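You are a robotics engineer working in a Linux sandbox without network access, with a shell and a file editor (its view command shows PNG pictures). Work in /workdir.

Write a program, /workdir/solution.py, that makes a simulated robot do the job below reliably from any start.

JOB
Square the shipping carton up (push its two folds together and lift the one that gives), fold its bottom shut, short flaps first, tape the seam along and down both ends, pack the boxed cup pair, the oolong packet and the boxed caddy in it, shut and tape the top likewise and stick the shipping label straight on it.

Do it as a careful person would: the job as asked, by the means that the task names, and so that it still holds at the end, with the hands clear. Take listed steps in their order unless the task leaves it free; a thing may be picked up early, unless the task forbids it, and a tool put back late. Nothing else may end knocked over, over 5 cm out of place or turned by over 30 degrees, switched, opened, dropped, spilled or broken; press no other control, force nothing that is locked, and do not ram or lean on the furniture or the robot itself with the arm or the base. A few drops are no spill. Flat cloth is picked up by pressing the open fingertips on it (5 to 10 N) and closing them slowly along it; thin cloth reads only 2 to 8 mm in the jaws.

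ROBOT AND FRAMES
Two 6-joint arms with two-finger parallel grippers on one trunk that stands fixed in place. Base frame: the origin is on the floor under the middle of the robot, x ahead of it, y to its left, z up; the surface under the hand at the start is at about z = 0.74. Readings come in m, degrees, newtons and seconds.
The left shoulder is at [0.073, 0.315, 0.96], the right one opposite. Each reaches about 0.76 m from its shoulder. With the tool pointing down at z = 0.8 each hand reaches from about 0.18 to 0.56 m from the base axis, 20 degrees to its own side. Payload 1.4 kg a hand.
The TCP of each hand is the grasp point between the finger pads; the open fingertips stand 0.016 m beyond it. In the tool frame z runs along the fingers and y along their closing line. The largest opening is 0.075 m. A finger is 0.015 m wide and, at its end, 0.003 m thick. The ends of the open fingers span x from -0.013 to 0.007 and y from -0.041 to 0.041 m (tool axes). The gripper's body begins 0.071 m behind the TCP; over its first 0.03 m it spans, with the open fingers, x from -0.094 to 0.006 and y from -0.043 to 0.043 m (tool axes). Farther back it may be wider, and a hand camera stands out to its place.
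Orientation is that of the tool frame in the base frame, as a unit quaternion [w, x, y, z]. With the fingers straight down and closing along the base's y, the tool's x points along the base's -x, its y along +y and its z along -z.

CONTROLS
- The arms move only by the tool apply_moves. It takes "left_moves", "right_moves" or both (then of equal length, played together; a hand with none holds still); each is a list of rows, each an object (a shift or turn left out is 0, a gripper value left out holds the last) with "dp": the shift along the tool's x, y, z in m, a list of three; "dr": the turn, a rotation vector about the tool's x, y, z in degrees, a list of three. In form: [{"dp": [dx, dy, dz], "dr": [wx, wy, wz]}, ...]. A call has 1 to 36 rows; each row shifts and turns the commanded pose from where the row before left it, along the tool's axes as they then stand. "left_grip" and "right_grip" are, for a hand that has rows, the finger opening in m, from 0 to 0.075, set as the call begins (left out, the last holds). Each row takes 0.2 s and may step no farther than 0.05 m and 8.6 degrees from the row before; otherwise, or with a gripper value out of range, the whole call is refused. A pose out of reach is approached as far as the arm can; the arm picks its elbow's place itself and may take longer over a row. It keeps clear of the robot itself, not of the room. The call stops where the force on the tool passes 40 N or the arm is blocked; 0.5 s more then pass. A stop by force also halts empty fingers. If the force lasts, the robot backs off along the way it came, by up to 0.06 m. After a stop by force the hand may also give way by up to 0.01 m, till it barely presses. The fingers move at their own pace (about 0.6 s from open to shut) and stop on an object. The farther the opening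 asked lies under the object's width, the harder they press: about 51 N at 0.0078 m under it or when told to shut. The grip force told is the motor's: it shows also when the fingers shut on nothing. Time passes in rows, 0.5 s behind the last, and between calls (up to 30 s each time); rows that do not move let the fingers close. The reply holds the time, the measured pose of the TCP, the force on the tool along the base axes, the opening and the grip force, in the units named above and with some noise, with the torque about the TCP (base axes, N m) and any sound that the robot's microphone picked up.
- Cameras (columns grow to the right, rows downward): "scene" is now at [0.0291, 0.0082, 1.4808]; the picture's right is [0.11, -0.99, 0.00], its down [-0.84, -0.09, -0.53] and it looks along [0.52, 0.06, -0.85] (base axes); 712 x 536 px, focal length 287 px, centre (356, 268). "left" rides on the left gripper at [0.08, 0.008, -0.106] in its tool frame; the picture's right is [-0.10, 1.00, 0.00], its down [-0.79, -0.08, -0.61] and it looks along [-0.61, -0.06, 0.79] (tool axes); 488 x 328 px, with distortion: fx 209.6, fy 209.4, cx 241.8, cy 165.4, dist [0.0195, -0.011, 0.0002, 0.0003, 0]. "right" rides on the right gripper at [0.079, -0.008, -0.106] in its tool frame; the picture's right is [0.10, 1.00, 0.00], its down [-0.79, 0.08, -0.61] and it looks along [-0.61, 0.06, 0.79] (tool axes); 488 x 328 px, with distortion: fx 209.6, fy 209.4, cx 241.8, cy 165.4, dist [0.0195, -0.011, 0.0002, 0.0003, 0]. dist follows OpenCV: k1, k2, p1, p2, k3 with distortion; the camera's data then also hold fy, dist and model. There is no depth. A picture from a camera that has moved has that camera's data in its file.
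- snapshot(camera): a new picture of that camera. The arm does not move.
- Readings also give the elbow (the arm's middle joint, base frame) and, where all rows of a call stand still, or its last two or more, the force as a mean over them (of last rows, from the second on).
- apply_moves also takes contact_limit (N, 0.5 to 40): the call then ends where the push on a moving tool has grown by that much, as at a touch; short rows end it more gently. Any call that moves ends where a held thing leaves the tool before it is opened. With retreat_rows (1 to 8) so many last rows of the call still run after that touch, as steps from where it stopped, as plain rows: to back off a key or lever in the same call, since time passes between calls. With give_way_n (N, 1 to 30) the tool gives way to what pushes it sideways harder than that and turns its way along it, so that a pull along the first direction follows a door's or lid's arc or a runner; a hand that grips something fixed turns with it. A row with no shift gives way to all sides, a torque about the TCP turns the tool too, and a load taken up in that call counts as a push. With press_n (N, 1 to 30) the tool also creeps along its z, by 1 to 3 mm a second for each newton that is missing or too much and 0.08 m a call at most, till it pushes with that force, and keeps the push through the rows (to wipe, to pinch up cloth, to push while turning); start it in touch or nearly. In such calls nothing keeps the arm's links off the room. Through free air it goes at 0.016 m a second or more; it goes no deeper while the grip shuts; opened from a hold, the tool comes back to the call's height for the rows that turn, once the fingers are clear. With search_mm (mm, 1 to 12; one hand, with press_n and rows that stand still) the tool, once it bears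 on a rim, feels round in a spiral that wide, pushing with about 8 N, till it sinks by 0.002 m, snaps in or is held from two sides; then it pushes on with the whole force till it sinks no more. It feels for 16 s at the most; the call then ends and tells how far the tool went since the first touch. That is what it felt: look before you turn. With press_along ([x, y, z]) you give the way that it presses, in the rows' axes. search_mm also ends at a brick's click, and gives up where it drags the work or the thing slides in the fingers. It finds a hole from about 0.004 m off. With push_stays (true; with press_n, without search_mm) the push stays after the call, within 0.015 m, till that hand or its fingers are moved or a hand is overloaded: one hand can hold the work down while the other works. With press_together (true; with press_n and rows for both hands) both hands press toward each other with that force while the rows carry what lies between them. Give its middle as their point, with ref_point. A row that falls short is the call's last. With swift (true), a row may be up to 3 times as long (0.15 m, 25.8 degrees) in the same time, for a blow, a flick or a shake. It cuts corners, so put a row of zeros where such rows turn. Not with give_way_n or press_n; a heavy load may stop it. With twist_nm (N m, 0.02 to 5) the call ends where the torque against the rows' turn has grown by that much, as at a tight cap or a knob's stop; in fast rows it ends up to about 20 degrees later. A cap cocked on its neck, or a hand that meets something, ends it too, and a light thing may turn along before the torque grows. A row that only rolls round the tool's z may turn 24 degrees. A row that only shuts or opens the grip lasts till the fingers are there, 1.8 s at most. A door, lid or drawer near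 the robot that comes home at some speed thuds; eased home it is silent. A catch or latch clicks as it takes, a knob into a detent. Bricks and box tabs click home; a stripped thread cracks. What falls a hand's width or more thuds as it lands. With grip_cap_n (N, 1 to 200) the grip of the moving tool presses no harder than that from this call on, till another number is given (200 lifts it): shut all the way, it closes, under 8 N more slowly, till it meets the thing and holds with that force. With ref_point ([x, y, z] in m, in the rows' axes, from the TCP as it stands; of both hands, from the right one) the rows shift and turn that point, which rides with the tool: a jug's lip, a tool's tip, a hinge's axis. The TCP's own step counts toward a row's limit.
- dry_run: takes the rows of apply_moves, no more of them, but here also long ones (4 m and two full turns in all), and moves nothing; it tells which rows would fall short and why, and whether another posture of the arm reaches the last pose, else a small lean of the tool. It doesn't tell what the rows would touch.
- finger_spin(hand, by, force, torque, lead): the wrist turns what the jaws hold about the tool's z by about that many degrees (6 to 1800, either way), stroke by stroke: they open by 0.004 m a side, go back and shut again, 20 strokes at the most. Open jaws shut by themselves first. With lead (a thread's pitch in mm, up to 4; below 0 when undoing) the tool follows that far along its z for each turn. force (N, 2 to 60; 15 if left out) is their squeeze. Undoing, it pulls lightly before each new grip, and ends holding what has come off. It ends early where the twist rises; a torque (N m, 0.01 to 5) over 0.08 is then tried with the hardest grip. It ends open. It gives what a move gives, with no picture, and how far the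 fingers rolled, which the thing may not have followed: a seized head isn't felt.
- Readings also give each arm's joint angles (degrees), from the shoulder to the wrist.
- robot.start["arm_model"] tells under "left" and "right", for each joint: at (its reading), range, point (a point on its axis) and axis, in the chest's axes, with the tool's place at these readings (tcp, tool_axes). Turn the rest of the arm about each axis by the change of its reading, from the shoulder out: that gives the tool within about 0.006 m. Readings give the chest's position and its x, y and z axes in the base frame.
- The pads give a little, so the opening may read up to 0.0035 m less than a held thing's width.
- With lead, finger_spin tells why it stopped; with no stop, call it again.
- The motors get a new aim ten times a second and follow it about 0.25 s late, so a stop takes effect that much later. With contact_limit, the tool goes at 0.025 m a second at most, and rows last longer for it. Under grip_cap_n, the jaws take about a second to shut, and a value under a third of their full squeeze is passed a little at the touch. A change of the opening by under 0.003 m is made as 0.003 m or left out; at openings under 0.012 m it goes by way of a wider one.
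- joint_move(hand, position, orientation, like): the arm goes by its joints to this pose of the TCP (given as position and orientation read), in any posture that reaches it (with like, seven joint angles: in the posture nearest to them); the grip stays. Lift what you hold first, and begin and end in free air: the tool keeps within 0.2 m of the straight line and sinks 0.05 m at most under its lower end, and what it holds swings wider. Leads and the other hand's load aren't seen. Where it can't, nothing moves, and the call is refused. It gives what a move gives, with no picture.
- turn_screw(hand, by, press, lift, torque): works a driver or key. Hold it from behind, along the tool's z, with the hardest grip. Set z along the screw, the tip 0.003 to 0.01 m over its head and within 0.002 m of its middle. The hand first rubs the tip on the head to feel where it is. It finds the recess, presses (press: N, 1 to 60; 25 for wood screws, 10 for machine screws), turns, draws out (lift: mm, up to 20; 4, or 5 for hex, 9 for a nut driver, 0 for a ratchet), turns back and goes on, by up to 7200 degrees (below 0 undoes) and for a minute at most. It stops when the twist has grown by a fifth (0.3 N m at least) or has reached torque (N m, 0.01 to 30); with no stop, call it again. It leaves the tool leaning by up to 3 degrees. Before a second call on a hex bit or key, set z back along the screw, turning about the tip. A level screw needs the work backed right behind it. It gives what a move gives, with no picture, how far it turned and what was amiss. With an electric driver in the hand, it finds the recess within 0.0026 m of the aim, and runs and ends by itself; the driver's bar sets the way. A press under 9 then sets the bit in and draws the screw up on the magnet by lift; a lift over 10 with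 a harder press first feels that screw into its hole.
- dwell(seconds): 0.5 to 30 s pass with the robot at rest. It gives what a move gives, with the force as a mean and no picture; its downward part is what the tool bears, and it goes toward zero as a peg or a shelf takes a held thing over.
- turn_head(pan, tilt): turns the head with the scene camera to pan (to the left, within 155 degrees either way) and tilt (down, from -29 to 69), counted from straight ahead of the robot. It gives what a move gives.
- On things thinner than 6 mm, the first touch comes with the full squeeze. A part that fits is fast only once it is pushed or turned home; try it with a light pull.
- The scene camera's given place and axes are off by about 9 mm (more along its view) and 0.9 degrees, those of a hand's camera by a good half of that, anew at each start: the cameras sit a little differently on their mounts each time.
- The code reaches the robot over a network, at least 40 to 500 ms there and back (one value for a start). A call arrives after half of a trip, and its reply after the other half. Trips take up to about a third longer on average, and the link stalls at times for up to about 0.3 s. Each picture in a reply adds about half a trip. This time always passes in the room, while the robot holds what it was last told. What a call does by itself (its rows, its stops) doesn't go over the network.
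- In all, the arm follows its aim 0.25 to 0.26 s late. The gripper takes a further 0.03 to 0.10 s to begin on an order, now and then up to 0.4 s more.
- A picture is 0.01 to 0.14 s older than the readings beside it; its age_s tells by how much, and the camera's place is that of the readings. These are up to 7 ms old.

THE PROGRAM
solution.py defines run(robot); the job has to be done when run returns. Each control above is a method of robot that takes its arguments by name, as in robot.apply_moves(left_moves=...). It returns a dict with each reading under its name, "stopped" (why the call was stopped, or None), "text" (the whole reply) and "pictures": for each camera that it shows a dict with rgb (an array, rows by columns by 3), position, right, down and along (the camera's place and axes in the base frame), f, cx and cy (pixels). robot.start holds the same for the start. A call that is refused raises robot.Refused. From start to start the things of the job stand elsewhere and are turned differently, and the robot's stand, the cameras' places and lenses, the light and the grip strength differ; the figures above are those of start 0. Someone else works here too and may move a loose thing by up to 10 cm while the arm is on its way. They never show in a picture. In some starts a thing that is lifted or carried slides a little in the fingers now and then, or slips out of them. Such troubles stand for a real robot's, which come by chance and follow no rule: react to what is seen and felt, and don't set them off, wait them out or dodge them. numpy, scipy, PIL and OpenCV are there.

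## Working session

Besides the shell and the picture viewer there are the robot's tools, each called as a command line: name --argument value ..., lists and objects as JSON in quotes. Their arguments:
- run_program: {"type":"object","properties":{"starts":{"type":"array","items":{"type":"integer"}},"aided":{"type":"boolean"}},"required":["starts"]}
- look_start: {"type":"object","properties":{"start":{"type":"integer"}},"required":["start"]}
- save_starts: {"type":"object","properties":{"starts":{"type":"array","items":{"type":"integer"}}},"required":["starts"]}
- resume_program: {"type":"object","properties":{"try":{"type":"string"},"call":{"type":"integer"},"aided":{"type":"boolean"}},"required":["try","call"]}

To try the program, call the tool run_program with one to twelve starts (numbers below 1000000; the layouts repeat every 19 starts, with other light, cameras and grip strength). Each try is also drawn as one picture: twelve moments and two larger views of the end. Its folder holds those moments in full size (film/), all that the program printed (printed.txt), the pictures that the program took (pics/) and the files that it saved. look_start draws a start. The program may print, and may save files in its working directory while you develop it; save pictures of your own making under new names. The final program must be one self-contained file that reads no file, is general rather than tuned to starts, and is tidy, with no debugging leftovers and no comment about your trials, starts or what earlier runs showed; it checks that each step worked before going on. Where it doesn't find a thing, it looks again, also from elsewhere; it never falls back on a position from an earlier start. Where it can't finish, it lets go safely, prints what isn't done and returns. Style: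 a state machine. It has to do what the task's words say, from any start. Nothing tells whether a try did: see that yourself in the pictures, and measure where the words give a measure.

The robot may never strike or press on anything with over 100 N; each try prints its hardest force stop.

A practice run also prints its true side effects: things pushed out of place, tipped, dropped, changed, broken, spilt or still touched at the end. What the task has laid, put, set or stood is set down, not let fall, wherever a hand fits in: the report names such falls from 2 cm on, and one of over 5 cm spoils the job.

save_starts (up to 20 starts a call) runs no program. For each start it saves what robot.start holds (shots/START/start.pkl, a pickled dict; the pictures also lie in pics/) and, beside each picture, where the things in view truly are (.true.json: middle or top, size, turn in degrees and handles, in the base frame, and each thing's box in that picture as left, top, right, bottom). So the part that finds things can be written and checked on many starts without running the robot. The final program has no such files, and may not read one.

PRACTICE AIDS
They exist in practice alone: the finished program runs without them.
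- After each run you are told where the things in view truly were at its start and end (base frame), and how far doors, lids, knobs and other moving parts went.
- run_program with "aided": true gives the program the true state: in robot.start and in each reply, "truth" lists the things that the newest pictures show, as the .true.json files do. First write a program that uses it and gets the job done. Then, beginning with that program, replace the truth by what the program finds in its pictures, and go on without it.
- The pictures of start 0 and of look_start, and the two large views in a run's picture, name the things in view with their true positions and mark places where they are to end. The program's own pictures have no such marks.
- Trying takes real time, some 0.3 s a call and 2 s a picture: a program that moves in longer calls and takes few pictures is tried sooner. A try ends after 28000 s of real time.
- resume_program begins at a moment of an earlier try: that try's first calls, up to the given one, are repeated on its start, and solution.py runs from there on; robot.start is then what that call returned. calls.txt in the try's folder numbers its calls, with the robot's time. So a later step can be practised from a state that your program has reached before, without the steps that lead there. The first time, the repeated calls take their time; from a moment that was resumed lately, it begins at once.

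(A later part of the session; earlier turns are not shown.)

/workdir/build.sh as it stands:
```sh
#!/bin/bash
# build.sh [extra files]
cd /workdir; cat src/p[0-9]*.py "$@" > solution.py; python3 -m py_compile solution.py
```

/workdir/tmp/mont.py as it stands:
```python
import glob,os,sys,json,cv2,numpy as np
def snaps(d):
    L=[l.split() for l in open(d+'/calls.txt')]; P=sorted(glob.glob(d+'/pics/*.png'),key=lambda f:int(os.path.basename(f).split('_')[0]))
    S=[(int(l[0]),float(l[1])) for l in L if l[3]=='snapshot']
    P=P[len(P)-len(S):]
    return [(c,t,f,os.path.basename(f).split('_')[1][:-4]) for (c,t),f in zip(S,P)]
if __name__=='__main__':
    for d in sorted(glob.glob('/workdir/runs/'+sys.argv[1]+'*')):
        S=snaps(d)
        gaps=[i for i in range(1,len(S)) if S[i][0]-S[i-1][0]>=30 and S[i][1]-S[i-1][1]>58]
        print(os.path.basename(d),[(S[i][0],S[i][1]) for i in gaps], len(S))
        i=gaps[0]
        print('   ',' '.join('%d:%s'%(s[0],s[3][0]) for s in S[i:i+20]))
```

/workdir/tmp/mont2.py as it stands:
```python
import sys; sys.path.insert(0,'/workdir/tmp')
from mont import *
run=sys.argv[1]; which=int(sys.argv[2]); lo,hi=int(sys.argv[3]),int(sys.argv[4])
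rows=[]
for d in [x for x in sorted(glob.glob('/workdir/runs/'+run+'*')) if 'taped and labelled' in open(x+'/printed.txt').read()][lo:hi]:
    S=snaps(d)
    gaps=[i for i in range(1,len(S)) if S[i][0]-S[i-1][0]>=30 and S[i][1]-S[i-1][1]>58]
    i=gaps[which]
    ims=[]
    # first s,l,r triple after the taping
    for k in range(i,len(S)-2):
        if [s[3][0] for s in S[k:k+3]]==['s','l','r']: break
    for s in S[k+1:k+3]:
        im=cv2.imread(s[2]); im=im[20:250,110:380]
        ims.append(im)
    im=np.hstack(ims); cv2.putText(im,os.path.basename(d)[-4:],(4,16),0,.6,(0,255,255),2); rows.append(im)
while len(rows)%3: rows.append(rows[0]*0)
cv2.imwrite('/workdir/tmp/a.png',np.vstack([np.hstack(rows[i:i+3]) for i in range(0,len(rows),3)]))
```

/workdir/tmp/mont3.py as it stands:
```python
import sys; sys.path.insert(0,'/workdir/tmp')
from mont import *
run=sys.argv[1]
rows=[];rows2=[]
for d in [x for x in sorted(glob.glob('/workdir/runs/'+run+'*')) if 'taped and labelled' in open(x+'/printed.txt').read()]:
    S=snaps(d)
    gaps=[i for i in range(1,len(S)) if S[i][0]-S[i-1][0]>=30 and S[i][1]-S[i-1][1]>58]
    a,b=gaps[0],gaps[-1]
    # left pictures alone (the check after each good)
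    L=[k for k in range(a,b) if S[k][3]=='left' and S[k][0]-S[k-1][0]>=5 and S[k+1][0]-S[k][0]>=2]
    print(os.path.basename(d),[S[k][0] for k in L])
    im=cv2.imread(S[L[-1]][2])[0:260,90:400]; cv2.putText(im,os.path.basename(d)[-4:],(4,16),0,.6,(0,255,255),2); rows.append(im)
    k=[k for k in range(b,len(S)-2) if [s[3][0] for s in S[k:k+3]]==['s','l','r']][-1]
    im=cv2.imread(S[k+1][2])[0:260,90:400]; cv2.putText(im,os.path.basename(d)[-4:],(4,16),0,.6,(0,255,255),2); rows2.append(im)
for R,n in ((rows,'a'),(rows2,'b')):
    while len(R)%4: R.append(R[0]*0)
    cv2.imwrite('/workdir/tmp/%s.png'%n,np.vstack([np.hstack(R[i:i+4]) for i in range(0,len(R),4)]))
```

```bash
cd /workdir && python3 tmp/mont3.py 112 >/dev/null; cp tmp/a.png tmp/c.png; python3 tmp/mont2.py 112 -1 0 12; cp tmp/a.png tmp/d.png; python3 tmp/mont2.py 112 0 0 12; python3 - <<'E'
import cv2,numpy as np
c,b,d,a=[cv2.imread('/workdir/tmp/%s.png'%k) for k in 'cbda']
cv2.imwrite('/workdir/tmp/c.png',cv2.resize(np.hstack([c,b]),None,fx=.7,fy=.7,interpolation=cv2.INTER_AREA))
cv2.imwrite('/workdir/tmp/d.png',cv2.resize(np.vstack([a,d]),None,fx=.72,fy=.72,interpolation=cv2.INTER_AREA))
E
./build.sh; cp solution.py keep/v4.py; diff keep/v3.py keep/v4.py; md5sum solution.py
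```

```text
2012a2013,2014
>         if not self.see(name, self.views('left')):
>             self.lost.add(name)
407e3e088a3914fd053e0ce811776710  solution.py
```

View /workdir/tmp/c.png

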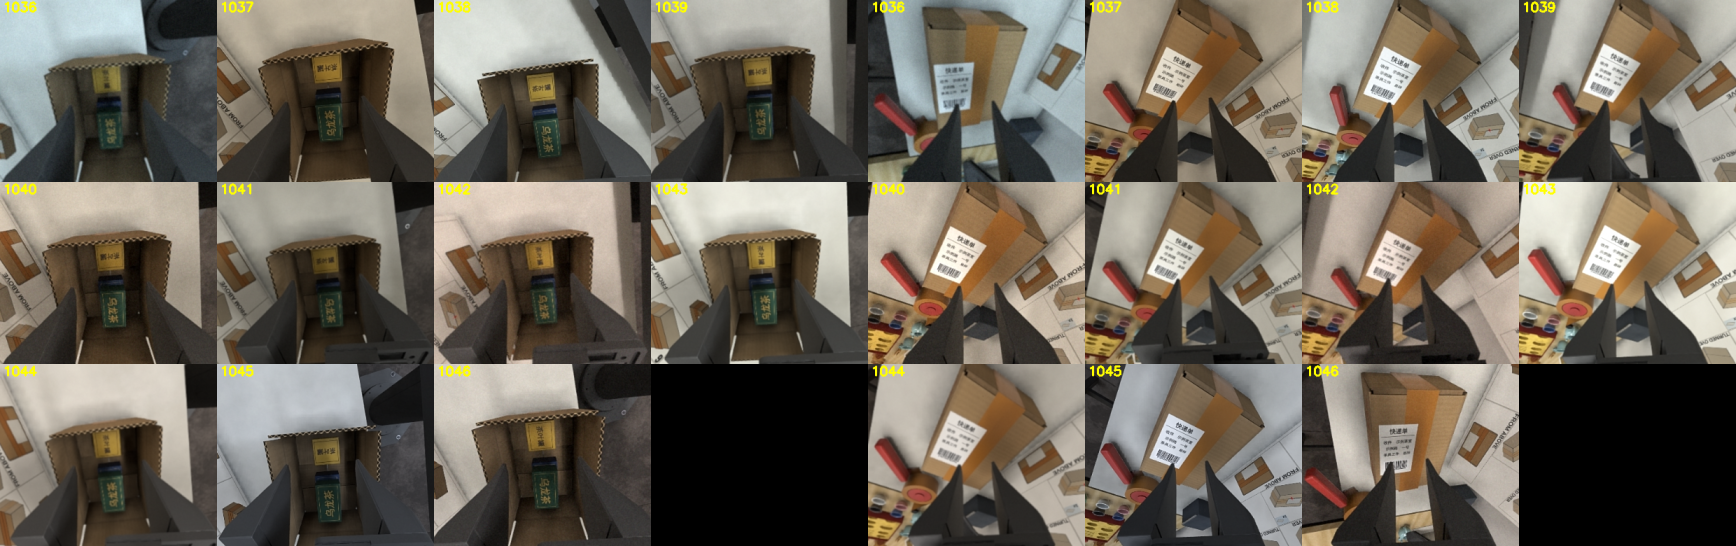

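View /workdir/tmp/d.png

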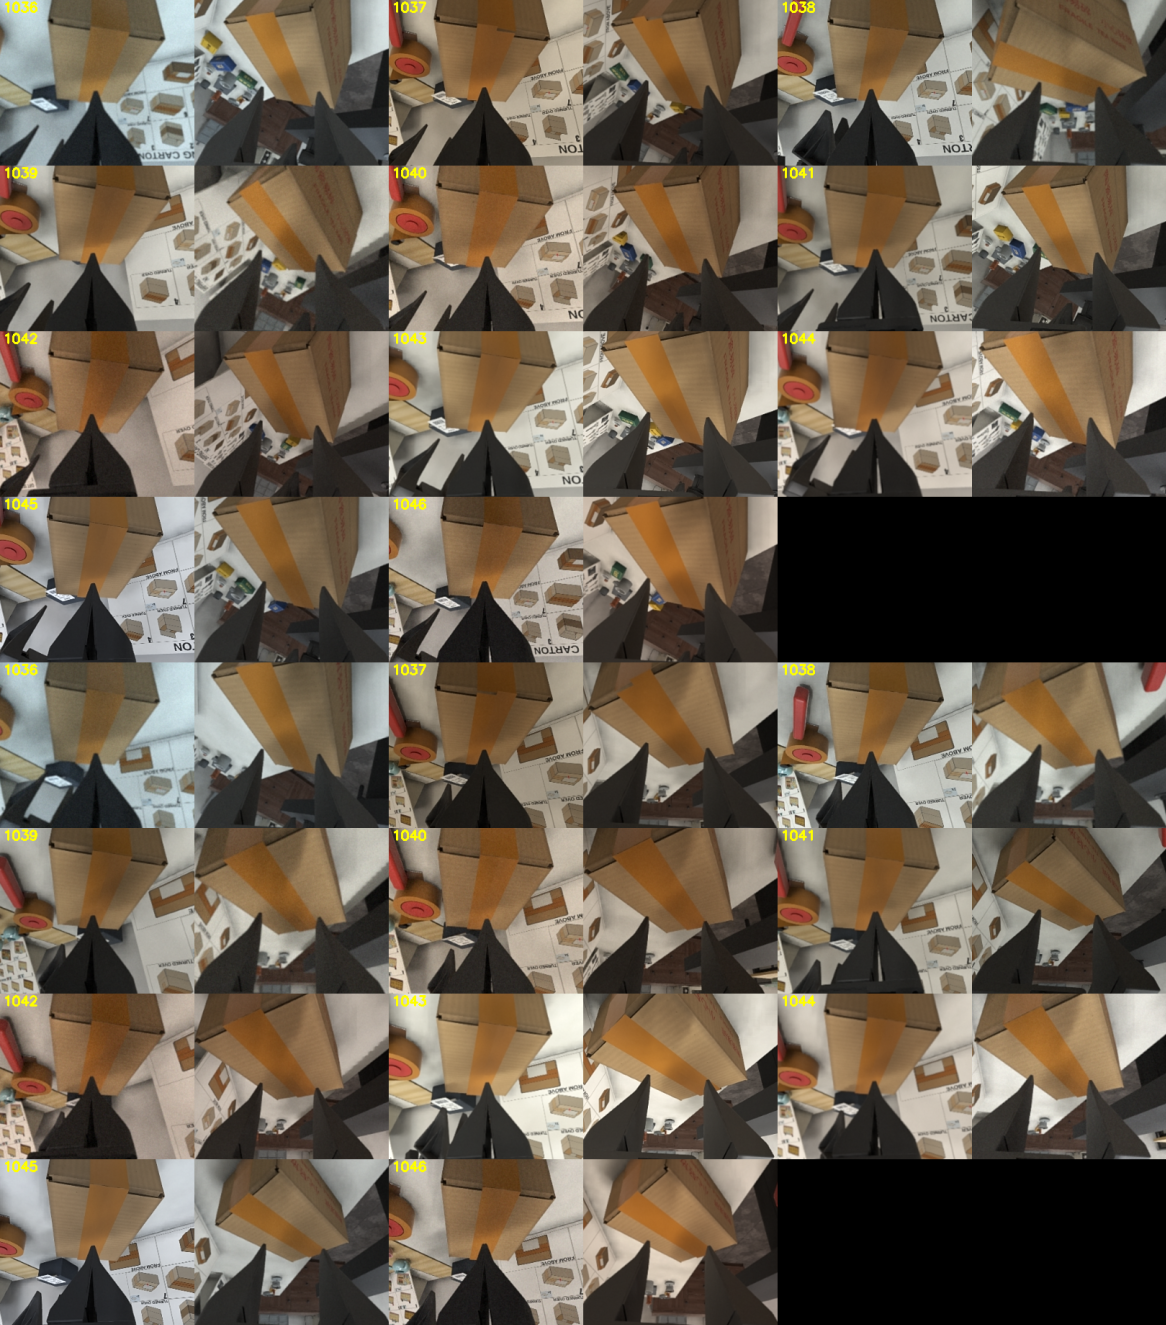

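run_program --starts '[1047,1048,1049,1050,1051,1052,1053,1054,1055,1056,1057,1058]'

```text
start 1047: the program ran to its end; ended at 1660 s after 889 calls; force stops 0; side effects: none; picture: runs/115_start1047/film.png
truly, at the start (base frame, m): shipping carton middle [0.451, 0.109, 0.742], turned -90.0 degrees; boxed cup pair middle [0.312, 0.384, 0.759], turned -35.0 degrees; shipping carton inside top [0.408, 0.109, 0.813], turned -90.0 degrees; oolong packet middle [0.453, 0.318, 0.757], turned 132.0 degrees; boxed caddy middle [0.554, 0.417, 0.76], turned -129.0 degrees; shipping label middle [0.628, -0.335, 0.815], turned -90.0 degrees; shipping carton back bottom flap middle [0.366, -0.03, 0.751], turned to 0.0 degrees (shut 90.0, open 0.0); shipping carton front bottom flap middle [0.367, 0.109, 0.742], turned to 0.0 degrees (shut 90.0, open 0.0); shipping carton left bottom flap middle [0.371, 0.14, 0.748], turned to 0.0 degrees (shut 90.0, open 0.0); shipping carton back wall middle [0.45, -0.031, 0.751], turned to 178.0 degrees (shut 90.0, open 0.0); shipping carton left wall middle [0.451, 0.139, 0.748], turned to 2.0 degrees (shut 90.0, open 0.0); infuser basket middle [0.335, 0.6, 0.758], turned 90.0 degrees; millstone lid middle [0.345, 0.51, 0.752], turned 90.0 degrees; crank handle middle [0.335, 0.679, 0.77], turned 90.0 degrees; shipping carton back top flap middle [0.534, -0.031, 0.751], turned to 0.0 degrees (shut 90.0, open 0.0); shipping carton front top flap middle [0.534, 0.109, 0.742], turned to 0.0 degrees (shut 90.0, open 0.0)
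truly, at the end (base frame, m): shipping carton middle [0.487, 0.001, 0.79], turned -86.0 degrees; shipping label middle [0.378, -0.007, 0.84], turned 4.0 degrees; tasting cup middle [0.24, -0.5, 0.754], turned 90.0 degrees; tasting cup middle [0.32, -0.5, 0.754], turned 90.0 degrees; millstone lid middle [0.345, 0.51, 0.752], turned 90.0 degrees; tasting cup middle [0.24, -0.58, 0.754], turned 90.0 degrees; tasting cup middle [0.32, -0.58, 0.754], turned 90.0 degrees; infuser basket middle [0.335, 0.6, 0.758], turned 90.0 degrees; tasting cup middle [0.4, -0.5, 0.754], turned 90.0 degrees; red tape gun middle [0.424, -0.295, 0.769], turned -2.0 degrees; tasting cup middle [0.4, -0.58, 0.754], turned 90.0 degrees; millstone bowl middle [0.475, 0.524, 0.771], turned -30.0 degrees; little teapot middle [0.489, -0.544, 0.765], turned -82.0 degrees; shipping carton left wall middle [0.408, 0.098, 0.79], turned to 89.9 degrees (shut 90.0, open 0.0); shipping carton right wall middle [0.423, -0.106, 0.79], turned to 89.9 degrees (shut 90.0, open 0.0); shipping carton right top flap middle [0.42, -0.07, 0.834], turned to 89.8 degrees (shut 90.0, open 0.0)
truly, parts that move: shipping carton back bottom flap turns from 90 (shut) to 0 (open) degrees: 0 at the start, 0 to 90.3 on the way, 90 at the end; shipping carton front bottom flap turns from 90 (shut) to 0 (open) degrees: 0 at the start, 0 to 90.3 on the way, 90 at the end; shipping carton left bottom flap turns from 90 (shut) to 0 (open) degrees: 0 at the start, 0 to 105.5 on the way, 89.7 at the end; shipping carton back wall turns from 90 (shut) to 0 (open) degrees: 178 at the start, 45 to 178 on the way, 90.1 at the end; shipping carton left wall turns from 90 (shut) to 0 (open) degrees: 2 at the start, 2 to 135 on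 the way, 89.9 at the end; shipping carton back top flap turns from 90 (shut) to 0 (open) degrees: 0 at the start, 0 to 90.4 on the way, 90.1 at the end; shipping carton front top flap turns from 90 (shut) to 0 (open) degrees: 0 at the start, -4.8 to 90.3 on the way, 90.1 at the end; shipping carton left top flap turns from 90 (shut) to 0 (open) degrees: 0 at the start, 0 to 101.3 on the way, 89.8 at the end
squaring the carton: the oolong packet is not where it was
the carton is packed, taped and labelled

start 1048: the program ran to its end; ended at 1527 s after 808 calls; force stops 0; side effects: none; picture: runs/115_start1048/film.png
truly, at the start (base frame, m): shipping carton middle [0.331, 0.196, 0.742], turned -63.0 degrees; boxed cup pair middle [0.276, 0.435, 0.759], turned -117.0 degrees; shipping carton inside top [0.294, 0.177, 0.813], turned -63.0 degrees; oolong packet middle [0.476, 0.343, 0.757], turned 88.0 degrees; boxed caddy middle [0.454, 0.524, 0.76], turned -99.0 degrees; shipping label middle [0.583, -0.2, 0.815], turned -94.0 degrees; shipping carton back bottom flap middle [0.319, 0.033, 0.751], turned to 0.0 degrees (shut 90.0, open 0.0); shipping carton left wall middle [0.318, 0.223, 0.748], turned to 2.0 degrees (shut 90.0, open 0.0); shipping carton left bottom flap middle [0.246, 0.187, 0.748], turned to 0.0 degrees (shut 90.0, open 0.0); shipping carton left top flap middle [0.389, 0.258, 0.748], turned to 0.0 degrees (shut 90.0, open 0.0); shipping carton back wall middle [0.394, 0.071, 0.751], turned to 178.0 degrees (shut 90.0, open 0.0); shipping carton front bottom flap middle [0.256, 0.158, 0.742], turned to 0.0 degrees (shut 90.0, open 0.0); shipping carton front top flap middle [0.406, 0.233, 0.742], turned to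 0.0 degrees (shut 90.0, open 0.0); red tape gun middle [0.379, -0.154, 0.769], turned -2.0 degrees; shipping carton back top flap middle [0.469, 0.108, 0.751], turned to 0.0 degrees (shut 90.0, open 0.0); carton leaflet middle [0.617, 0.152, 0.886], turned -89.0 degrees
truly, at the end (base frame, m): shipping carton middle [0.466, 0.06, 0.79], turned -84.0 degrees; shipping label middle [0.356, 0.05, 0.84], turned 7.0 degrees; tasting cup middle [0.19, -0.4, 0.754], turned 90.0 degrees; tasting cup middle [0.19, -0.48, 0.754], turned 90.0 degrees; tasting cup middle [0.27, -0.4, 0.754], turned 90.0 degrees; tasting cup middle [0.27, -0.48, 0.754], turned 90.0 degrees; tasting cup middle [0.35, -0.4, 0.754], turned 90.0 degrees; tasting cup middle [0.35, -0.48, 0.754], turned 90.0 degrees; millstone lid middle [0.295, 0.61, 0.752], turned 90.0 degrees; little teapot middle [0.444, -0.446, 0.765], turned -94.0 degrees; shipping carton left wall middle [0.384, 0.154, 0.79], turned to 89.9 degrees (shut 90.0, open 0.0); shipping carton left top flap middle [0.388, 0.119, 0.834], turned to 89.8 degrees (shut 90.0, open 0.0); millstone bowl middle [0.425, 0.624, 0.771], turned -30.0 degrees; infuser basket middle [0.285, 0.7, 0.758], turned 90.0 degrees; little teapot lid middle [0.445, -0.56, 0.754], turned 90.0 degrees; lined presentation box middle [0.28, -0.7, 0.759], turned -90.0 degrees
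truly, parts that move: shipping carton back bottom flap turns from 90 (shut) to 0 (open) degrees: 0 at the start, -0.6 to 90.3 on the way, 90 at the end; shipping carton left wall turns from 90 (shut) to 0 (open) degrees: 2 at the start, 2 to 135 on the way, 89.9 at the end; shipping carton left bottom flap turns from 90 (shut) to 0 (open) degrees: 0 at the start, 0 to 106.8 on the way, 89.6 at the end; shipping carton left top flap turns from 90 (shut) to 0 (open) degrees: 0 at the start, 0 to 101.3 on the way, 89.8 at the end; shipping carton back wall turns from 90 (shut) to 0 (open) degrees: 178 at the start, 45 to 178 on the way, 90.1 at the end; shipping carton front bottom flap turns from 90 (shut) to 0 (open) degrees: 0 at the start, 0 to 90.4 on the way, 90 at the end; shipping carton front top flap turns from 90 (shut) to 0 (open) degrees: 0 at the start, -5.3 to 90.3 on the way, 90.1 at the end; shipping carton back top flap turns from 90 (shut) to 0 (open) degrees: 0 at the start, 0 to 90.4 on the way, 90.1 at the end
packing: the boxed cup pair is not in the hand
taping the top: the tape gun has slid in the fingers
the carton is packed, taped and labelled

start 1049: the program ran to its end; ended at 1599 s after 859 calls; force stops 0; side effects: none; picture: runs/115_start1049/film.png
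truly, at the start (base frame, m): shipping carton middle [0.476, 0.105, 0.742], turned -76.0 degrees; boxed cup pair middle [0.46, 0.397, 0.759], turned -154.0 degrees; shipping carton inside top [0.435, 0.095, 0.813], turned -76.0 degrees; oolong packet middle [0.589, 0.274, 0.757], turned 7.0 degrees; boxed caddy middle [0.68, 0.384, 0.76], turned 14.0 degrees; shipping label middle [0.734, -0.338, 0.815], turned -90.0 degrees; shipping carton back bottom flap middle [0.428, -0.051, 0.751], turned to 0.0 degrees (shut 90.0, open 0.0); shipping carton left bottom flap middle [0.391, 0.115, 0.748], turned to 0.0 degrees (shut 90.0, open 0.0); shipping carton front bottom flap middle [0.395, 0.085, 0.742], turned to 0.0 degrees (shut 90.0, open 0.0); shipping carton left wall middle [0.469, 0.135, 0.748], turned to 2.0 degrees (shut 90.0, open 0.0); shipping carton back wall middle [0.51, -0.031, 0.751], turned to 178.0 degrees (shut 90.0, open 0.0); shipping carton left top flap middle [0.546, 0.154, 0.748], turned to 0.0 degrees (shut 90.0, open 0.0); millstone lid middle [0.445, 0.51, 0.752], turned 90.0 degrees; shipping carton front top flap middle [0.557, 0.125, 0.742], turned to 0.0 degrees (shut 90.0, open 0.0); shipping carton back top flap middle [0.591, -0.01, 0.751], turned to 0.0 degrees (shut 90.0, open 0.0); infuser basket middle [0.435, 0.6, 0.758], turned 90.0 degrees
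truly, at the end (base frame, m): shipping carton middle [0.559, -0.015, 0.79], turned -84.0 degrees; shipping label middle [0.451, -0.027, 0.84], turned 5.0 degrees; tasting cup middle [0.34, -0.5, 0.754], turned 90.0 degrees; tasting cup middle [0.34, -0.58, 0.754], turned 90.0 degrees; tasting cup middle [0.42, -0.5, 0.754], turned 90.0 degrees; millstone lid middle [0.445, 0.51, 0.752], turned 90.0 degrees; tasting cup middle [0.42, -0.58, 0.754], turned 90.0 degrees; infuser basket middle [0.435, 0.6, 0.758], turned 90.0 degrees; tasting cup middle [0.5, -0.5, 0.754], turned 90.0 degrees; tasting cup middle [0.5, -0.58, 0.754], turned 90.0 degrees; millstone bowl middle [0.575, 0.524, 0.771], turned -30.0 degrees; red tape gun middle [0.53, -0.244, 0.769], turned -1.0 degrees
truly, parts that move: shipping carton back bottom flap turns from 90 (shut) to 0 (open) degrees: 0 at the start, 0 to 90.3 on the way, 90 at the end; shipping carton left bottom flap turns from 90 (shut) to 0 (open) degrees: 0 at the start, -0.1 to 106.4 on the way, 89.7 at the end; shipping carton front bottom flap turns from 90 (shut) to 0 (open) degrees: 0 at the start, 0 to 90.3 on the way, 90 at the end; shipping carton left wall turns from 90 (shut) to 0 (open) degrees: 2 at the start, 2 to 135 on the way, 89.8 at the end; shipping carton back wall turns from 90 (shut) to 0 (open) degrees: 178 at the start, 45 to 178 on the way, 90.2 at the end; shipping carton left top flap turns from 90 (shut) to 0 (open) degrees: 0 at the start, 0 to 101.4 on the way, 89.8 at the end; shipping carton front top flap turns from 90 (shut) to 0 (open) degrees: 0 at the start, -3.5 to 90.3 on the way, 90.1 at the end; shipping carton back top flap turns from 90 (shut) to 0 (open) degrees: 0 at the start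, 0 to 90.3 on the way, 90.1 at the end
the carton is packed, taped and labelled

start 1050: the program ran to its end; ended at 1753 s after 907 calls; force stops 0; side effects: none; picture: runs/115_start1050/film.png
truly, at the start (base frame, m): shipping carton middle [0.485, 0.125, 0.742], turned -90.0 degrees; boxed cup pair middle [0.399, 0.315, 0.759], turned -71.0 degrees; shipping carton inside top [0.443, 0.125, 0.813], turned -90.0 degrees; oolong packet middle [0.572, 0.315, 0.757], turned -108.0 degrees; boxed caddy middle [0.662, 0.374, 0.76], turned 99.0 degrees; shipping label middle [0.678, -0.285, 0.815], turned -90.0 degrees; shipping carton back bottom flap middle [0.401, -0.015, 0.751], turned to 0.0 degrees (shut 90.0, open 0.0); shipping carton front bottom flap middle [0.401, 0.125, 0.742], turned to 0.0 degrees (shut 90.0, open 0.0); shipping carton back wall middle [0.485, -0.015, 0.751], turned to 178.0 degrees (shut 90.0, open 0.0); shipping carton left bottom flap middle [0.405, 0.155, 0.748], turned to 0.0 degrees (shut 90.0, open 0.0); millstone lid middle [0.395, 0.56, 0.752], turned 90.0 degrees; infuser basket middle [0.385, 0.65, 0.758], turned 90.0 degrees; crank handle middle [0.385, 0.729, 0.77], turned 90.0 degrees; shipping carton left wall middle [0.485, 0.155, 0.748], turned to 2.0 degrees (shut 90.0, open 0.0); shipping carton back top flap middle [0.569, -0.015, 0.751], turned to 0.0 degrees (shut 90.0, open 0.0); red tape gun middle [0.479, -0.239, 0.769], turned 0.0 degrees
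truly, at the end (base frame, m): shipping carton middle [0.518, -0.013, 0.79], turned -85.0 degrees; shipping label middle [0.41, -0.021, 0.84], turned 4.0 degrees; tasting cup middle [0.29, -0.45, 0.754], turned 90.0 degrees; tasting cup middle [0.29, -0.53, 0.754], turned 90.0 degrees; tasting cup middle [0.37, -0.45, 0.754], turned 90.0 degrees; tasting cup middle [0.37, -0.53, 0.754], turned 90.0 degrees; tasting cup middle [0.45, -0.45, 0.754], turned 90.0 degrees; millstone lid middle [0.395, 0.56, 0.752], turned 90.0 degrees; tasting cup middle [0.45, -0.53, 0.754], turned 90.0 degrees; infuser basket middle [0.385, 0.65, 0.758], turned 90.0 degrees; red tape gun middle [0.484, -0.241, 0.769], turned -1.0 degrees; little teapot middle [0.539, -0.493, 0.765], turned -82.0 degrees; shipping carton right wall middle [0.454, -0.121, 0.79], turned to 89.9 degrees (shut 90.0, open 0.0); shipping carton right top flap middle [0.452, -0.085, 0.834], turned to 89.8 degrees (shut 90.0, open 0.0); millstone bowl middle [0.525, 0.574, 0.771], turned -30.0 degrees; shipping carton left wall middle [0.438, 0.082, 0.79], turned to 89.9 degrees (shut 90.0, open 0.0)
truly, parts that move: shipping carton back bottom flap turns from 90 (shut) to 0 (open) degrees: 0 at the start, 0 to 90.3 on the way, 90 at the end; shipping carton front bottom flap turns from 90 (shut) to 0 (open) degrees: 0 at the start, 0 to 90.3 on the way, 90 at the end; shipping carton back wall turns from 90 (shut) to 0 (open) degrees: 178 at the start, 45 to 178 on the way, 90.1 at the end; shipping carton left bottom flap turns from 90 (shut) to 0 (open) degrees: 0 at the start, 0 to 105.3 on the way, 89.7 at the end; shipping carton left wall turns from 90 (shut) to 0 (open) degrees: 2 at the start, 2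 to 135 on the way, 89.9 at the end; shipping carton back top flap turns from 90 (shut) to 0 (open) degrees: 0 at the start, 0 to 90.3 on the way, 90.1 at the end; shipping carton left top flap turns from 90 (shut) to 0 (open) degrees: 0 at the start, 0 to 101.3 on the way, 89.8 at the end; shipping carton front top flap turns from 90 (shut) to 0 (open) degrees: 0 at the start, -4.5 to 90.4 on the way, 90.1 at the end
squaring the carton: the carton has not opened
squaring the carton: the carton has not opened
packing: the boxed caddy is not where it was
the carton is packed, taped and labelled

start 1051: the program ran to its end; ended at 1619 s after 880 calls; force stops 0; side effects: none; picture: runs/115_start1051/film.png
truly, at the start (base frame, m): shipping carton middle [0.329, -0.032, 0.742], turned -94.0 degrees; boxed cup pair middle [0.3, 0.202, 0.759], turned -160.0 degrees; shipping carton inside top [0.287, -0.029, 0.813], turned -94.0 degrees; oolong packet middle [0.421, 0.125, 0.757], turned 171.0 degrees; boxed caddy middle [0.463, 0.236, 0.76], turned 9.0 degrees; shipping label middle [0.581, -0.43, 0.815], turned -91.0 degrees; shipping carton back wall middle [0.318, -0.172, 0.751], turned to 178.0 degrees (shut 90.0, open 0.0); shipping carton back bottom flap middle [0.235, -0.165, 0.751], turned to 0.0 degrees (shut 90.0, open 0.0); shipping carton left wall middle [0.332, -0.002, 0.748], turned to 2.0 degrees (shut 90.0, open 0.0); shipping carton back top flap middle [0.402, -0.178, 0.751], turned to 0.0 degrees (shut 90.0, open 0.0); shipping carton left bottom flap middle [0.252, 0.004, 0.748], turned to 0.0 degrees (shut 90.0, open 0.0); shipping carton front bottom flap middle [0.246, -0.026, 0.742], turned to 0.0 degrees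 (shut 90.0, open 0.0); shipping carton left top flap middle [0.411, -0.008, 0.748], turned to 0.0 degrees (shut 90.0, open 0.0); shipping carton front top flap middle [0.413, -0.039, 0.742], turned to 0.0 degrees (shut 90.0, open 0.0); carton leaflet middle [0.587, -0.035, 0.886], turned -92.0 degrees; red tape gun middle [0.379, -0.406, 0.769], turned 2.0 degrees
truly, at the end (base frame, m): shipping carton middle [0.443, -0.094, 0.79], turned -86.0 degrees; shipping label middle [0.331, -0.092, 0.84], turned 4.0 degrees; millstone lid middle [0.295, 0.41, 0.752], turned 90.0 degrees; infuser basket middle [0.285, 0.5, 0.758], turned 90.0 degrees; crank handle middle [0.285, 0.579, 0.77], turned 90.0 degrees; red tape gun middle [0.377, -0.408, 0.769], turned 1.0 degrees; millstone bowl middle [0.425, 0.424, 0.771], turned -30.0 degrees; tasting cup middle [0.19, -0.6, 0.754], turned 90.0 degrees; tasting cup middle [0.27, -0.6, 0.754], turned 90.0 degrees; shipping carton right top flap middle [0.376, -0.164, 0.834], turned to 89.8 degrees (shut 90.0, open 0.0); parts holder middle [0.285, 0.625, 0.757], turned -90.0 degrees; shipping carton right wall middle [0.379, -0.2, 0.79], turned to 89.9 degrees (shut 90.0, open 0.0); tasting cup middle [0.35, -0.6, 0.754], turned 90.0 degrees; tasting cup middle [0.19, -0.68, 0.754], turned 90.0 degrees; shipping carton back top flap middle [0.336, -0.101, 0.838], turned to 90.1 degrees (shut 90.0, open 0.0); tasting cup middle [0.27, -0.68, 0.754], turned 90.0 degrees
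truly, parts that move: shipping carton back wall turns from 90 (shut) to 0 (open) degrees: 178 at the start, 45 to 178 on the way, 90.1 at the end; shipping carton back bottom flap turns from 90 (shut) to 0 (open) degrees: 0 at the start, 0 to 90.3 on the way, 90 at the end; shipping carton left wall turns from 90 (shut) to 0 (open) degrees: 2 at the start, 2 to 135 on the way, 89.9 at the end; shipping carton back top flap turns from 90 (shut) to 0 (open) degrees: 0 at the start, 0 to 90.3 on the way, 90.1 at the end; shipping carton left bottom flap turns from 90 (shut) to 0 (open) degrees: 0 at the start, 0 to 106.2 on the way, 89.7 at the end; shipping carton front bottom flap turns from 90 (shut) to 0 (open) degrees: 0 at the start, 0 to 90.3 on the way, 90 at the end; shipping carton left top flap turns from 90 (shut) to 0 (open) degrees: 0 at the start, 0 to 101.3 on the way, 89.8 at the end; shipping carton front top flap turns from 90 (shut) to 0 (open) degrees: 0 at the start, -3.9 to 90.3 on the way, 90.1 at the end
the carton is packed, taped and labelled

start 1052: the program ran to its end; ended at 671 s after 234 calls; force stops 0; side effects: none; picture: runs/115_start1052/film.png
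truly, at the start (base frame, m): boxed cup pair middle [0.333, 0.057, 0.759], turned -136.0 degrees; shipping carton inside top [0.292, -0.142, 0.813], turned -153.0 degrees; oolong packet middle [0.437, -0.046, 0.757], turned 150.0 degrees; boxed caddy middle [0.548, -0.096, 0.76], turned 110.0 degrees; shipping label middle [0.13, -0.619, 0.815], turned -134.0 degrees; carton leaflet middle [0.393, -0.412, 0.886], turned -134.0 degrees; shipping carton back top flap middle [0.225, -0.319, 0.751], turned to 0.0 degrees (shut 90.0, open 0.0); shipping carton front top flap middle [0.349, -0.254, 0.742], turned to 0.0 degrees (shut 90.0, open 0.0); shipping carton left top flap middle [0.374, -0.237, 0.748], turned to 0.0 degrees (shut 90.0, open 0.0); shipping carton back wall middle [0.187, -0.244, 0.751], turned to 178.0 degrees (shut 90.0, open 0.0); shipping carton left wall middle [0.338, -0.166, 0.748], turned to 2.0 degrees (shut 90.0, open 0.0); shipping carton back bottom flap middle [0.148, -0.17, 0.751], turned to 0.0 degrees (shut 90.0, open 0.0); shipping carton front bottom flap middle [0.272, -0.105, 0.742], turned to 0.0 degrees (shut 90.0, open 0.0); shipping carton left bottom flap middle [0.301, -0.095, 0.748], turned to 0.0 degrees (shut 90.0, open 0.0); millstone lid middle [0.534, 0.187, 0.752], turned 45.0 degrees; infuser basket middle [0.59, 0.258, 0.758], turned 45.0 degrees
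truly, at the end (base frame, m): boxed cup pair middle [0.333, 0.057, 0.759], turned -136.0 degrees; shipping carton inside top [0.292, -0.142, 0.813], turned -153.0 degrees; oolong packet middle [0.437, -0.046, 0.757], turned 150.0 degrees; boxed caddy middle [0.548, -0.096, 0.76], turned 110.0 degrees; shipping label middle [0.13, -0.619, 0.815], turned -134.0 degrees; carton leaflet middle [0.393, -0.412, 0.886], turned -134.0 degrees; shipping carton back top flap middle [0.225, -0.319, 0.751], turned to 0.0 degrees (shut 90.0, open 0.0); red tape gun middle [0.027, -0.437, 0.769], turned -45.0 degrees; shipping carton back wall middle [0.187, -0.244, 0.751], turned to 178.0 degrees (shut 90.0, open 0.0); shipping carton front top flap middle [0.349, -0.254, 0.742], turned to 0.0 degrees (shut 90.0, open 0.0); label feeder middle [0.154, -0.642, 0.777], turned -134.0 degrees; shipping carton left top flap middle [0.374, -0.237, 0.748], turned to 0.0 degrees (shut 90.0, open 0.0); shipping carton back bottom flap middle [0.148, -0.17, 0.751], turned to 0.0 degrees (shut 90.0, open 0.0); shipping carton left wall middle [0.338, -0.166, 0.748], turned to 2.0 degrees (shut 90.0, open 0.0); shipping carton front bottom flap middle [0.272, -0.105, 0.742], turned to 0.0 degrees (shut 90.0, open 0.0); shipping carton left bottom flap middle [0.301, -0.095, 0.748], turned to 0.0 degrees (shut 90.0, open 0.0)
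truly, parts that move: shipping carton back top flap turns from 90 (shut) to 0 (open) degrees: 0 at the start, 0 to 0 on the way, 0 at the end; shipping carton front top flap turns from 90 (shut) to 0 (open) degrees: 0 at the start, 0 to 0 on the way, 0 at the end; shipping carton left top flap turns from 90 (shut) to 0 (open) degrees: 0 at the start, 0 to 0 on the way, 0 at the end; shipping carton back wall turns from 90 (shut) to 0 (open) degrees: 178 at the start, 178 to 178 on the way, 178 at the end; shipping carton left wall turns from 90 (shut) to 0 (open) degrees: 2 at the start, 2 to 2 on the way, 2 at the end; shipping carton back bottom flap turns from 90 (shut) to 0 (open) degrees: 0 at the start, 0 to 0 on the way, 0 at the end; shipping carton front bottom flap turns from 90 (shut) to 0 (open) degrees: 0 at the start, 0 to 0 on the way, 0 at the end; shipping carton left bottom flap turns from 90 (shut) to 0 (open) degrees: 0 at the start, 0 to 0 on the way, 0 at the end
finding the things: the tape gun is nowhere to be seen
finding the things: the tape gun is nowhere to be seen
finding the things: the tape gun is nowhere to be seen
finding the things: the tape gun is nowhere to be seen
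not done: finding the things, squaring the carton, folding the bottom, taping the bottom, packing, folding the top, taping the top, labelling, putting the tape gun back

start 1053: the program ran to its end; ended at 1656 s after 843 calls; force stops 0; side effects: none; picture: runs/115_start1053/film.png
truly, at the start (base frame, m): shipping carton middle [0.331, 0.105, 0.742], turned -65.0 degrees; boxed cup pair middle [0.346, 0.405, 0.759], turned -32.0 degrees; shipping carton inside top [0.293, 0.087, 0.813], turned -65.0 degrees; oolong packet middle [0.367, 0.287, 0.757], turned 94.0 degrees; boxed caddy middle [0.265, 0.3, 0.76], turned 158.0 degrees; shipping label middle [0.578, -0.268, 0.815], turned -88.0 degrees; shipping carton back bottom flap middle [0.315, -0.057, 0.751], turned to 0.0 degrees (shut 90.0, open 0.0); shipping carton front bottom flap middle [0.255, 0.07, 0.742], turned to 0.0 degrees (shut 90.0, open 0.0); shipping carton back wall middle [0.39, -0.021, 0.751], turned to 178.0 degrees (shut 90.0, open 0.0); shipping carton left bottom flap middle [0.246, 0.098, 0.748], turned to 0.0 degrees (shut 90.0, open 0.0); shipping carton left wall middle [0.318, 0.133, 0.748], turned to 2.0 degrees (shut 90.0, open 0.0); shipping carton back top flap middle [0.466, 0.015, 0.751], turned to 0.0 degrees (shut 90.0, open 0.0); shipping carton left top flap middle [0.39, 0.167, 0.748], turned to 0.0 degrees (shut 90.0, open 0.0); shipping carton front top flap middle [0.406, 0.141, 0.742], turned to 0.0 degrees (shut 90.0, open 0.0); red tape gun middle [0.379, -0.24, 0.769], turned 0.0 degrees; carton leaflet middle [0.586, 0.202, 0.886], turned -86.0 degrees
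truly, at the end (base frame, m): shipping carton middle [0.464, -0.025, 0.79], turned -84.0 degrees; shipping label middle [0.36, -0.03, 0.84], turned 5.0 degrees; tasting cup middle [0.19, -0.45, 0.754], turned 90.0 degrees; tasting cup middle [0.27, -0.45, 0.754], turned 90.0 degrees; tasting cup middle [0.19, -0.53, 0.754], turned 90.0 degrees; tasting cup middle [0.27, -0.53, 0.754], turned 90.0 degrees; tasting cup middle [0.35, -0.45, 0.754], turned 90.0 degrees; tasting cup middle [0.35, -0.53, 0.754], turned 90.0 degrees; millstone lid middle [0.295, 0.56, 0.752], turned 90.0 degrees; little teapot middle [0.439, -0.493, 0.765], turned -82.0 degrees; red tape gun middle [0.38, -0.238, 0.769], turned 0.0 degrees; millstone bowl middle [0.425, 0.574, 0.771], turned -30.0 degrees; shipping carton right wall middle [0.403, -0.133, 0.79], turned to 89.9 degrees (shut 90.0, open 0.0); shipping carton right top flap middle [0.399, -0.098, 0.834], turned to 89.8 degrees (shut 90.0, open 0.0); little teapot lid middle [0.445, -0.61, 0.754], turned 90.0 degrees; crank handle middle [0.285, 0.729, 0.77], turned 90.0 degrees
truly, parts that move: shipping carton back bottom flap turns from 90 (shut) to 0 (open) degrees: 0 at the start, 0 to 90.3 on the way, 90 at the end; shipping carton front bottom flap turns from 90 (shut) to 0 (open) degrees: 0 at the start, 0 to 90.3 on the way, 90 at the end; shipping carton back wall turns from 90 (shut) to 0 (open) degrees: 178 at the start, 45 to 178 on the way, 90.1 at the end; shipping carton left bottom flap turns from 90 (shut) to 0 (open) degrees: 0 at the start, 0 to 104.9 on the way, 89.6 at the end; shipping carton left wall turns from 90 (shut) to 0 (open) degrees: 2 at the start, 2 to 135 on the way, 89.9 at the end; shipping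 carton back top flap turns from 90 (shut) to 0 (open) degrees: 0 at the start, 0 to 90.4 on the way, 90.2 at the end; shipping carton left top flap turns from 90 (shut) to 0 (open) degrees: 0 at the start, 0 to 101.4 on the way, 89.8 at the end; shipping carton front top flap turns from 90 (shut) to 0 (open) degrees: 0 at the start, -5.2 to 90.3 on the way, 90.1 at the end
squaring the carton: the boxed cup pair is not where it was
squaring the carton: the carton is not square
squaring the carton: the arm was stopped on its way: out of reach
squaring the carton: the arm was stopped on its way: out of reach
the carton is packed, taped and labelled

start 1054: the program ran to its end; ended at 1446 s after 782 calls; force stops 0; side effects: none; picture: runs/115_start1054/film.png
truly, at the start (base frame, m): shipping carton middle [0.416, -0.017, 0.742], turned -82.0 degrees; boxed cup pair middle [0.382, 0.282, 0.759], turned 160.0 degrees; shipping carton inside top [0.374, -0.023, 0.813], turned -82.0 degrees; oolong packet middle [0.361, 0.174, 0.757], turned 26.0 degrees; boxed caddy middle [0.503, 0.284, 0.76], turned -13.0 degrees; shipping label middle [0.631, -0.425, 0.815], turned -91.0 degrees; shipping carton back bottom flap middle [0.352, -0.168, 0.751], turned to 0.0 degrees (shut 90.0, open 0.0); shipping carton front bottom flap middle [0.333, -0.029, 0.742], turned to 0.0 degrees (shut 90.0, open 0.0); shipping carton left bottom flap middle [0.333, 0.001, 0.748], turned to 0.0 degrees (shut 90.0, open 0.0); shipping carton back wall middle [0.435, -0.156, 0.751], turned to 178.0 degrees (shut 90.0, open 0.0); shipping carton left wall middle [0.412, 0.012, 0.748], turned to 2.0 degrees (shut 90.0, open 0.0); shipping carton back top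 flap middle [0.519, -0.144, 0.751], turned to 0.0 degrees (shut 90.0, open 0.0); shipping carton front top flap middle [0.499, -0.006, 0.742], turned to 0.0 degrees (shut 90.0, open 0.0); shipping carton left top flap middle [0.491, 0.023, 0.748], turned to 0.0 degrees (shut 90.0, open 0.0); millstone lid middle [0.345, 0.41, 0.752], turned 90.0 degrees; millstone bowl middle [0.475, 0.424, 0.771], turned -30.0 degrees
truly, at the end (base frame, m): shipping carton middle [0.476, -0.085, 0.79], turned -85.0 degrees; shipping label middle [0.366, -0.091, 0.84], turned 6.0 degrees; millstone lid middle [0.345, 0.41, 0.752], turned 90.0 degrees; infuser basket middle [0.335, 0.5, 0.758], turned 90.0 degrees; tasting cup middle [0.24, -0.6, 0.754], turned 90.0 degrees; red tape gun middle [0.424, -0.362, 0.769], turned 2.0 degrees; tasting cup middle [0.32, -0.6, 0.754], turned 90.0 degrees; millstone bowl middle [0.475, 0.424, 0.771], turned -30.0 degrees; shipping carton right wall middle [0.413, -0.193, 0.79], turned to 90.0 degrees (shut 90.0, open 0.0); shipping carton right top flap middle [0.41, -0.157, 0.834], turned to 89.8 degrees (shut 90.0, open 0.0); parts holder middle [0.335, 0.625, 0.757], turned -90.0 degrees; tasting cup middle [0.4, -0.6, 0.754], turned 90.0 degrees; tasting cup middle [0.24, -0.68, 0.754], turned 90.0 degrees; shipping carton back top flap middle [0.369, -0.094, 0.838], turned to 90.1 degrees (shut 90.0, open 0.0); tasting cup middle [0.32, -0.68, 0.754], turned 90.0 degrees; shipping carton back wall middle [0.333, -0.097, 0.79], turned to 90.0 degrees (shut 90.0, open 0.0)
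truly, parts that move: shipping carton back bottom flap turns from 90 (shut) to 0 (open) degrees: 0 at the start, 0 to 90.3 on the way, 90 at the end; shipping carton front bottom flap turns from 90 (shut) to 0 (open) degrees: 0 at the start, 0 to 90.3 on the way, 90 at the end; shipping carton left bottom flap turns from 90 (shut) to 0 (open) degrees: 0 at the start, -0.1 to 106.8 on the way, 89.7 at the end; shipping carton back wall turns from 90 (shut) to 0 (open) degrees: 178 at the start, 45 to 178 on the way, 90 at the end; shipping carton left wall turns from 90 (shut) to 0 (open) degrees: 2 at the start, 2 to 135 on the way, 90 at the end; shipping carton back top flap turns from 90 (shut) to 0 (open) degrees: 0 at the start, 0 to 90.3 on the way, 90.1 at the end; shipping carton front top flap turns from 90 (shut) to 0 (open) degrees: 0 at the start, -3.5 to 90.3 on the way, 90.1 at the end; shipping carton left top flap turns from 90 (shut) to 0 (open) degrees: 0 at the start, 0 to 101.3 on the way, 89.8 at the end
the carton is packed, taped and labelled

start 1055: the program ran to its end; ended at 1908 s after 874 calls; force stops 0; side effects: none; picture: runs/115_start1055/film.png
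truly, at the start (base frame, m): shipping carton middle [0.485, 0.075, 0.742], turned -90.0 degrees; boxed cup pair middle [0.584, 0.243, 0.759], turned -38.0 degrees; shipping carton inside top [0.443, 0.075, 0.813], turned -90.0 degrees; oolong packet middle [0.469, 0.321, 0.757], turned 71.0 degrees; boxed caddy middle [0.639, 0.344, 0.76], turned -95.0 degrees; shipping label middle [0.678, -0.335, 0.815], turned -90.0 degrees; shipping carton left bottom flap middle [0.405, 0.105, 0.748], turned to 0.0 degrees (shut 90.0, open 0.0); shipping carton back bottom flap middle [0.401, -0.065, 0.751], turned to 0.0 degrees (shut 90.0, open 0.0); shipping carton front bottom flap middle [0.401, 0.075, 0.742], turned to 0.0 degrees (shut 90.0, open 0.0); shipping carton left wall middle [0.485, 0.105, 0.748], turned to 2.0 degrees (shut 90.0, open 0.0); shipping carton back wall middle [0.485, -0.065, 0.751], turned to 178.0 degrees (shut 90.0, open 0.0); shipping carton left top flap middle [0.565, 0.105, 0.748], turned to 0.0 degrees (shut 90.0, open 0.0); millstone lid middle [0.395, 0.51, 0.752], turned 90.0 degrees; shipping carton front top flap middle [0.569, 0.075, 0.742], turned to 0.0 degrees (shut 90.0, open 0.0); millstone bowl middle [0.525, 0.524, 0.771], turned -30.0 degrees; shipping carton back top flap middle [0.569, -0.065, 0.751], turned to 0.0 degrees (shut 90.0, open 0.0)
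truly, at the end (base frame, m): shipping carton middle [0.521, -0.032, 0.79], turned -84.0 degrees; shipping label middle [0.411, -0.043, 0.841], turned 7.0 degrees; tasting cup middle [0.29, -0.5, 0.754], turned 90.0 degrees; tasting cup middle [0.37, -0.5, 0.754], turned 90.0 degrees; tasting cup middle [0.29, -0.58, 0.754], turned 90.0 degrees; millstone lid middle [0.395, 0.51, 0.752], turned 90.0 degrees; tasting cup middle [0.37, -0.58, 0.754], turned 90.0 degrees; tasting cup middle [0.45, -0.5, 0.754], turned 90.0 degrees; infuser basket middle [0.385, 0.6, 0.758], turned 90.0 degrees; tasting cup middle [0.45, -0.58, 0.754], turned 90.0 degrees; red tape gun middle [0.481, -0.291, 0.769], turned -2.0 degrees; shipping carton right wall middle [0.46, -0.141, 0.79], turned to 90.0 degrees (shut 90.0, open 0.0); shipping carton right top flap middle [0.456, -0.105, 0.834], turned to 89.8 degrees (shut 90.0, open 0.0); millstone bowl middle [0.525, 0.524, 0.771], turned -30.0 degrees; little teapot middle [0.539, -0.544, 0.765], turned -82.0 degrees; shipping carton back top flap middle [0.413, -0.043, 0.838], turned to 90.2 degrees (shut 90.0, open 0.0)
truly, parts that move: shipping carton left bottom flap turns from 90 (shut) to 0 (open) degrees: 0 at the start, 0 to 105.7 on the way, 89.7 at the end; shipping carton back bottom flap turns from 90 (shut) to 0 (open) degrees: 0 at the start, 0 to 90.4 on the way, 90 at the end; shipping carton front bottom flap turns from 90 (shut) to 0 (open) degrees: 0 at the start, 0 to 90.3 on the way, 90 at the end; shipping carton left wall turns from 90 (shut) to 0 (open) degrees: 2 at the start, 2 to 135 on the way, 90 at the end; shipping carton back wall turns from 90 (shut) to 0 (open) degrees: 178 at the start, 45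 to 178 on the way, 90 at the end; shipping carton left top flap turns from 90 (shut) to 0 (open) degrees: 0 at the start, 0 to 101.4 on the way, 89.8 at the end; shipping carton front top flap turns from 90 (shut) to 0 (open) degrees: 0 at the start, -6.3 to 90.3 on the way, 90.1 at the end; shipping carton back top flap turns from 90 (shut) to 0 (open) degrees: 0 at the start, 0 to 90.3 on the way, 90.2 at the end
packing: what the left hand held has slipped out
the carton is packed, taped and labelled

start 1056: the program ran to its end; ended at 1627 s after 818 calls; force stops 0; side effects: none; picture: runs/115_start1056/film.png
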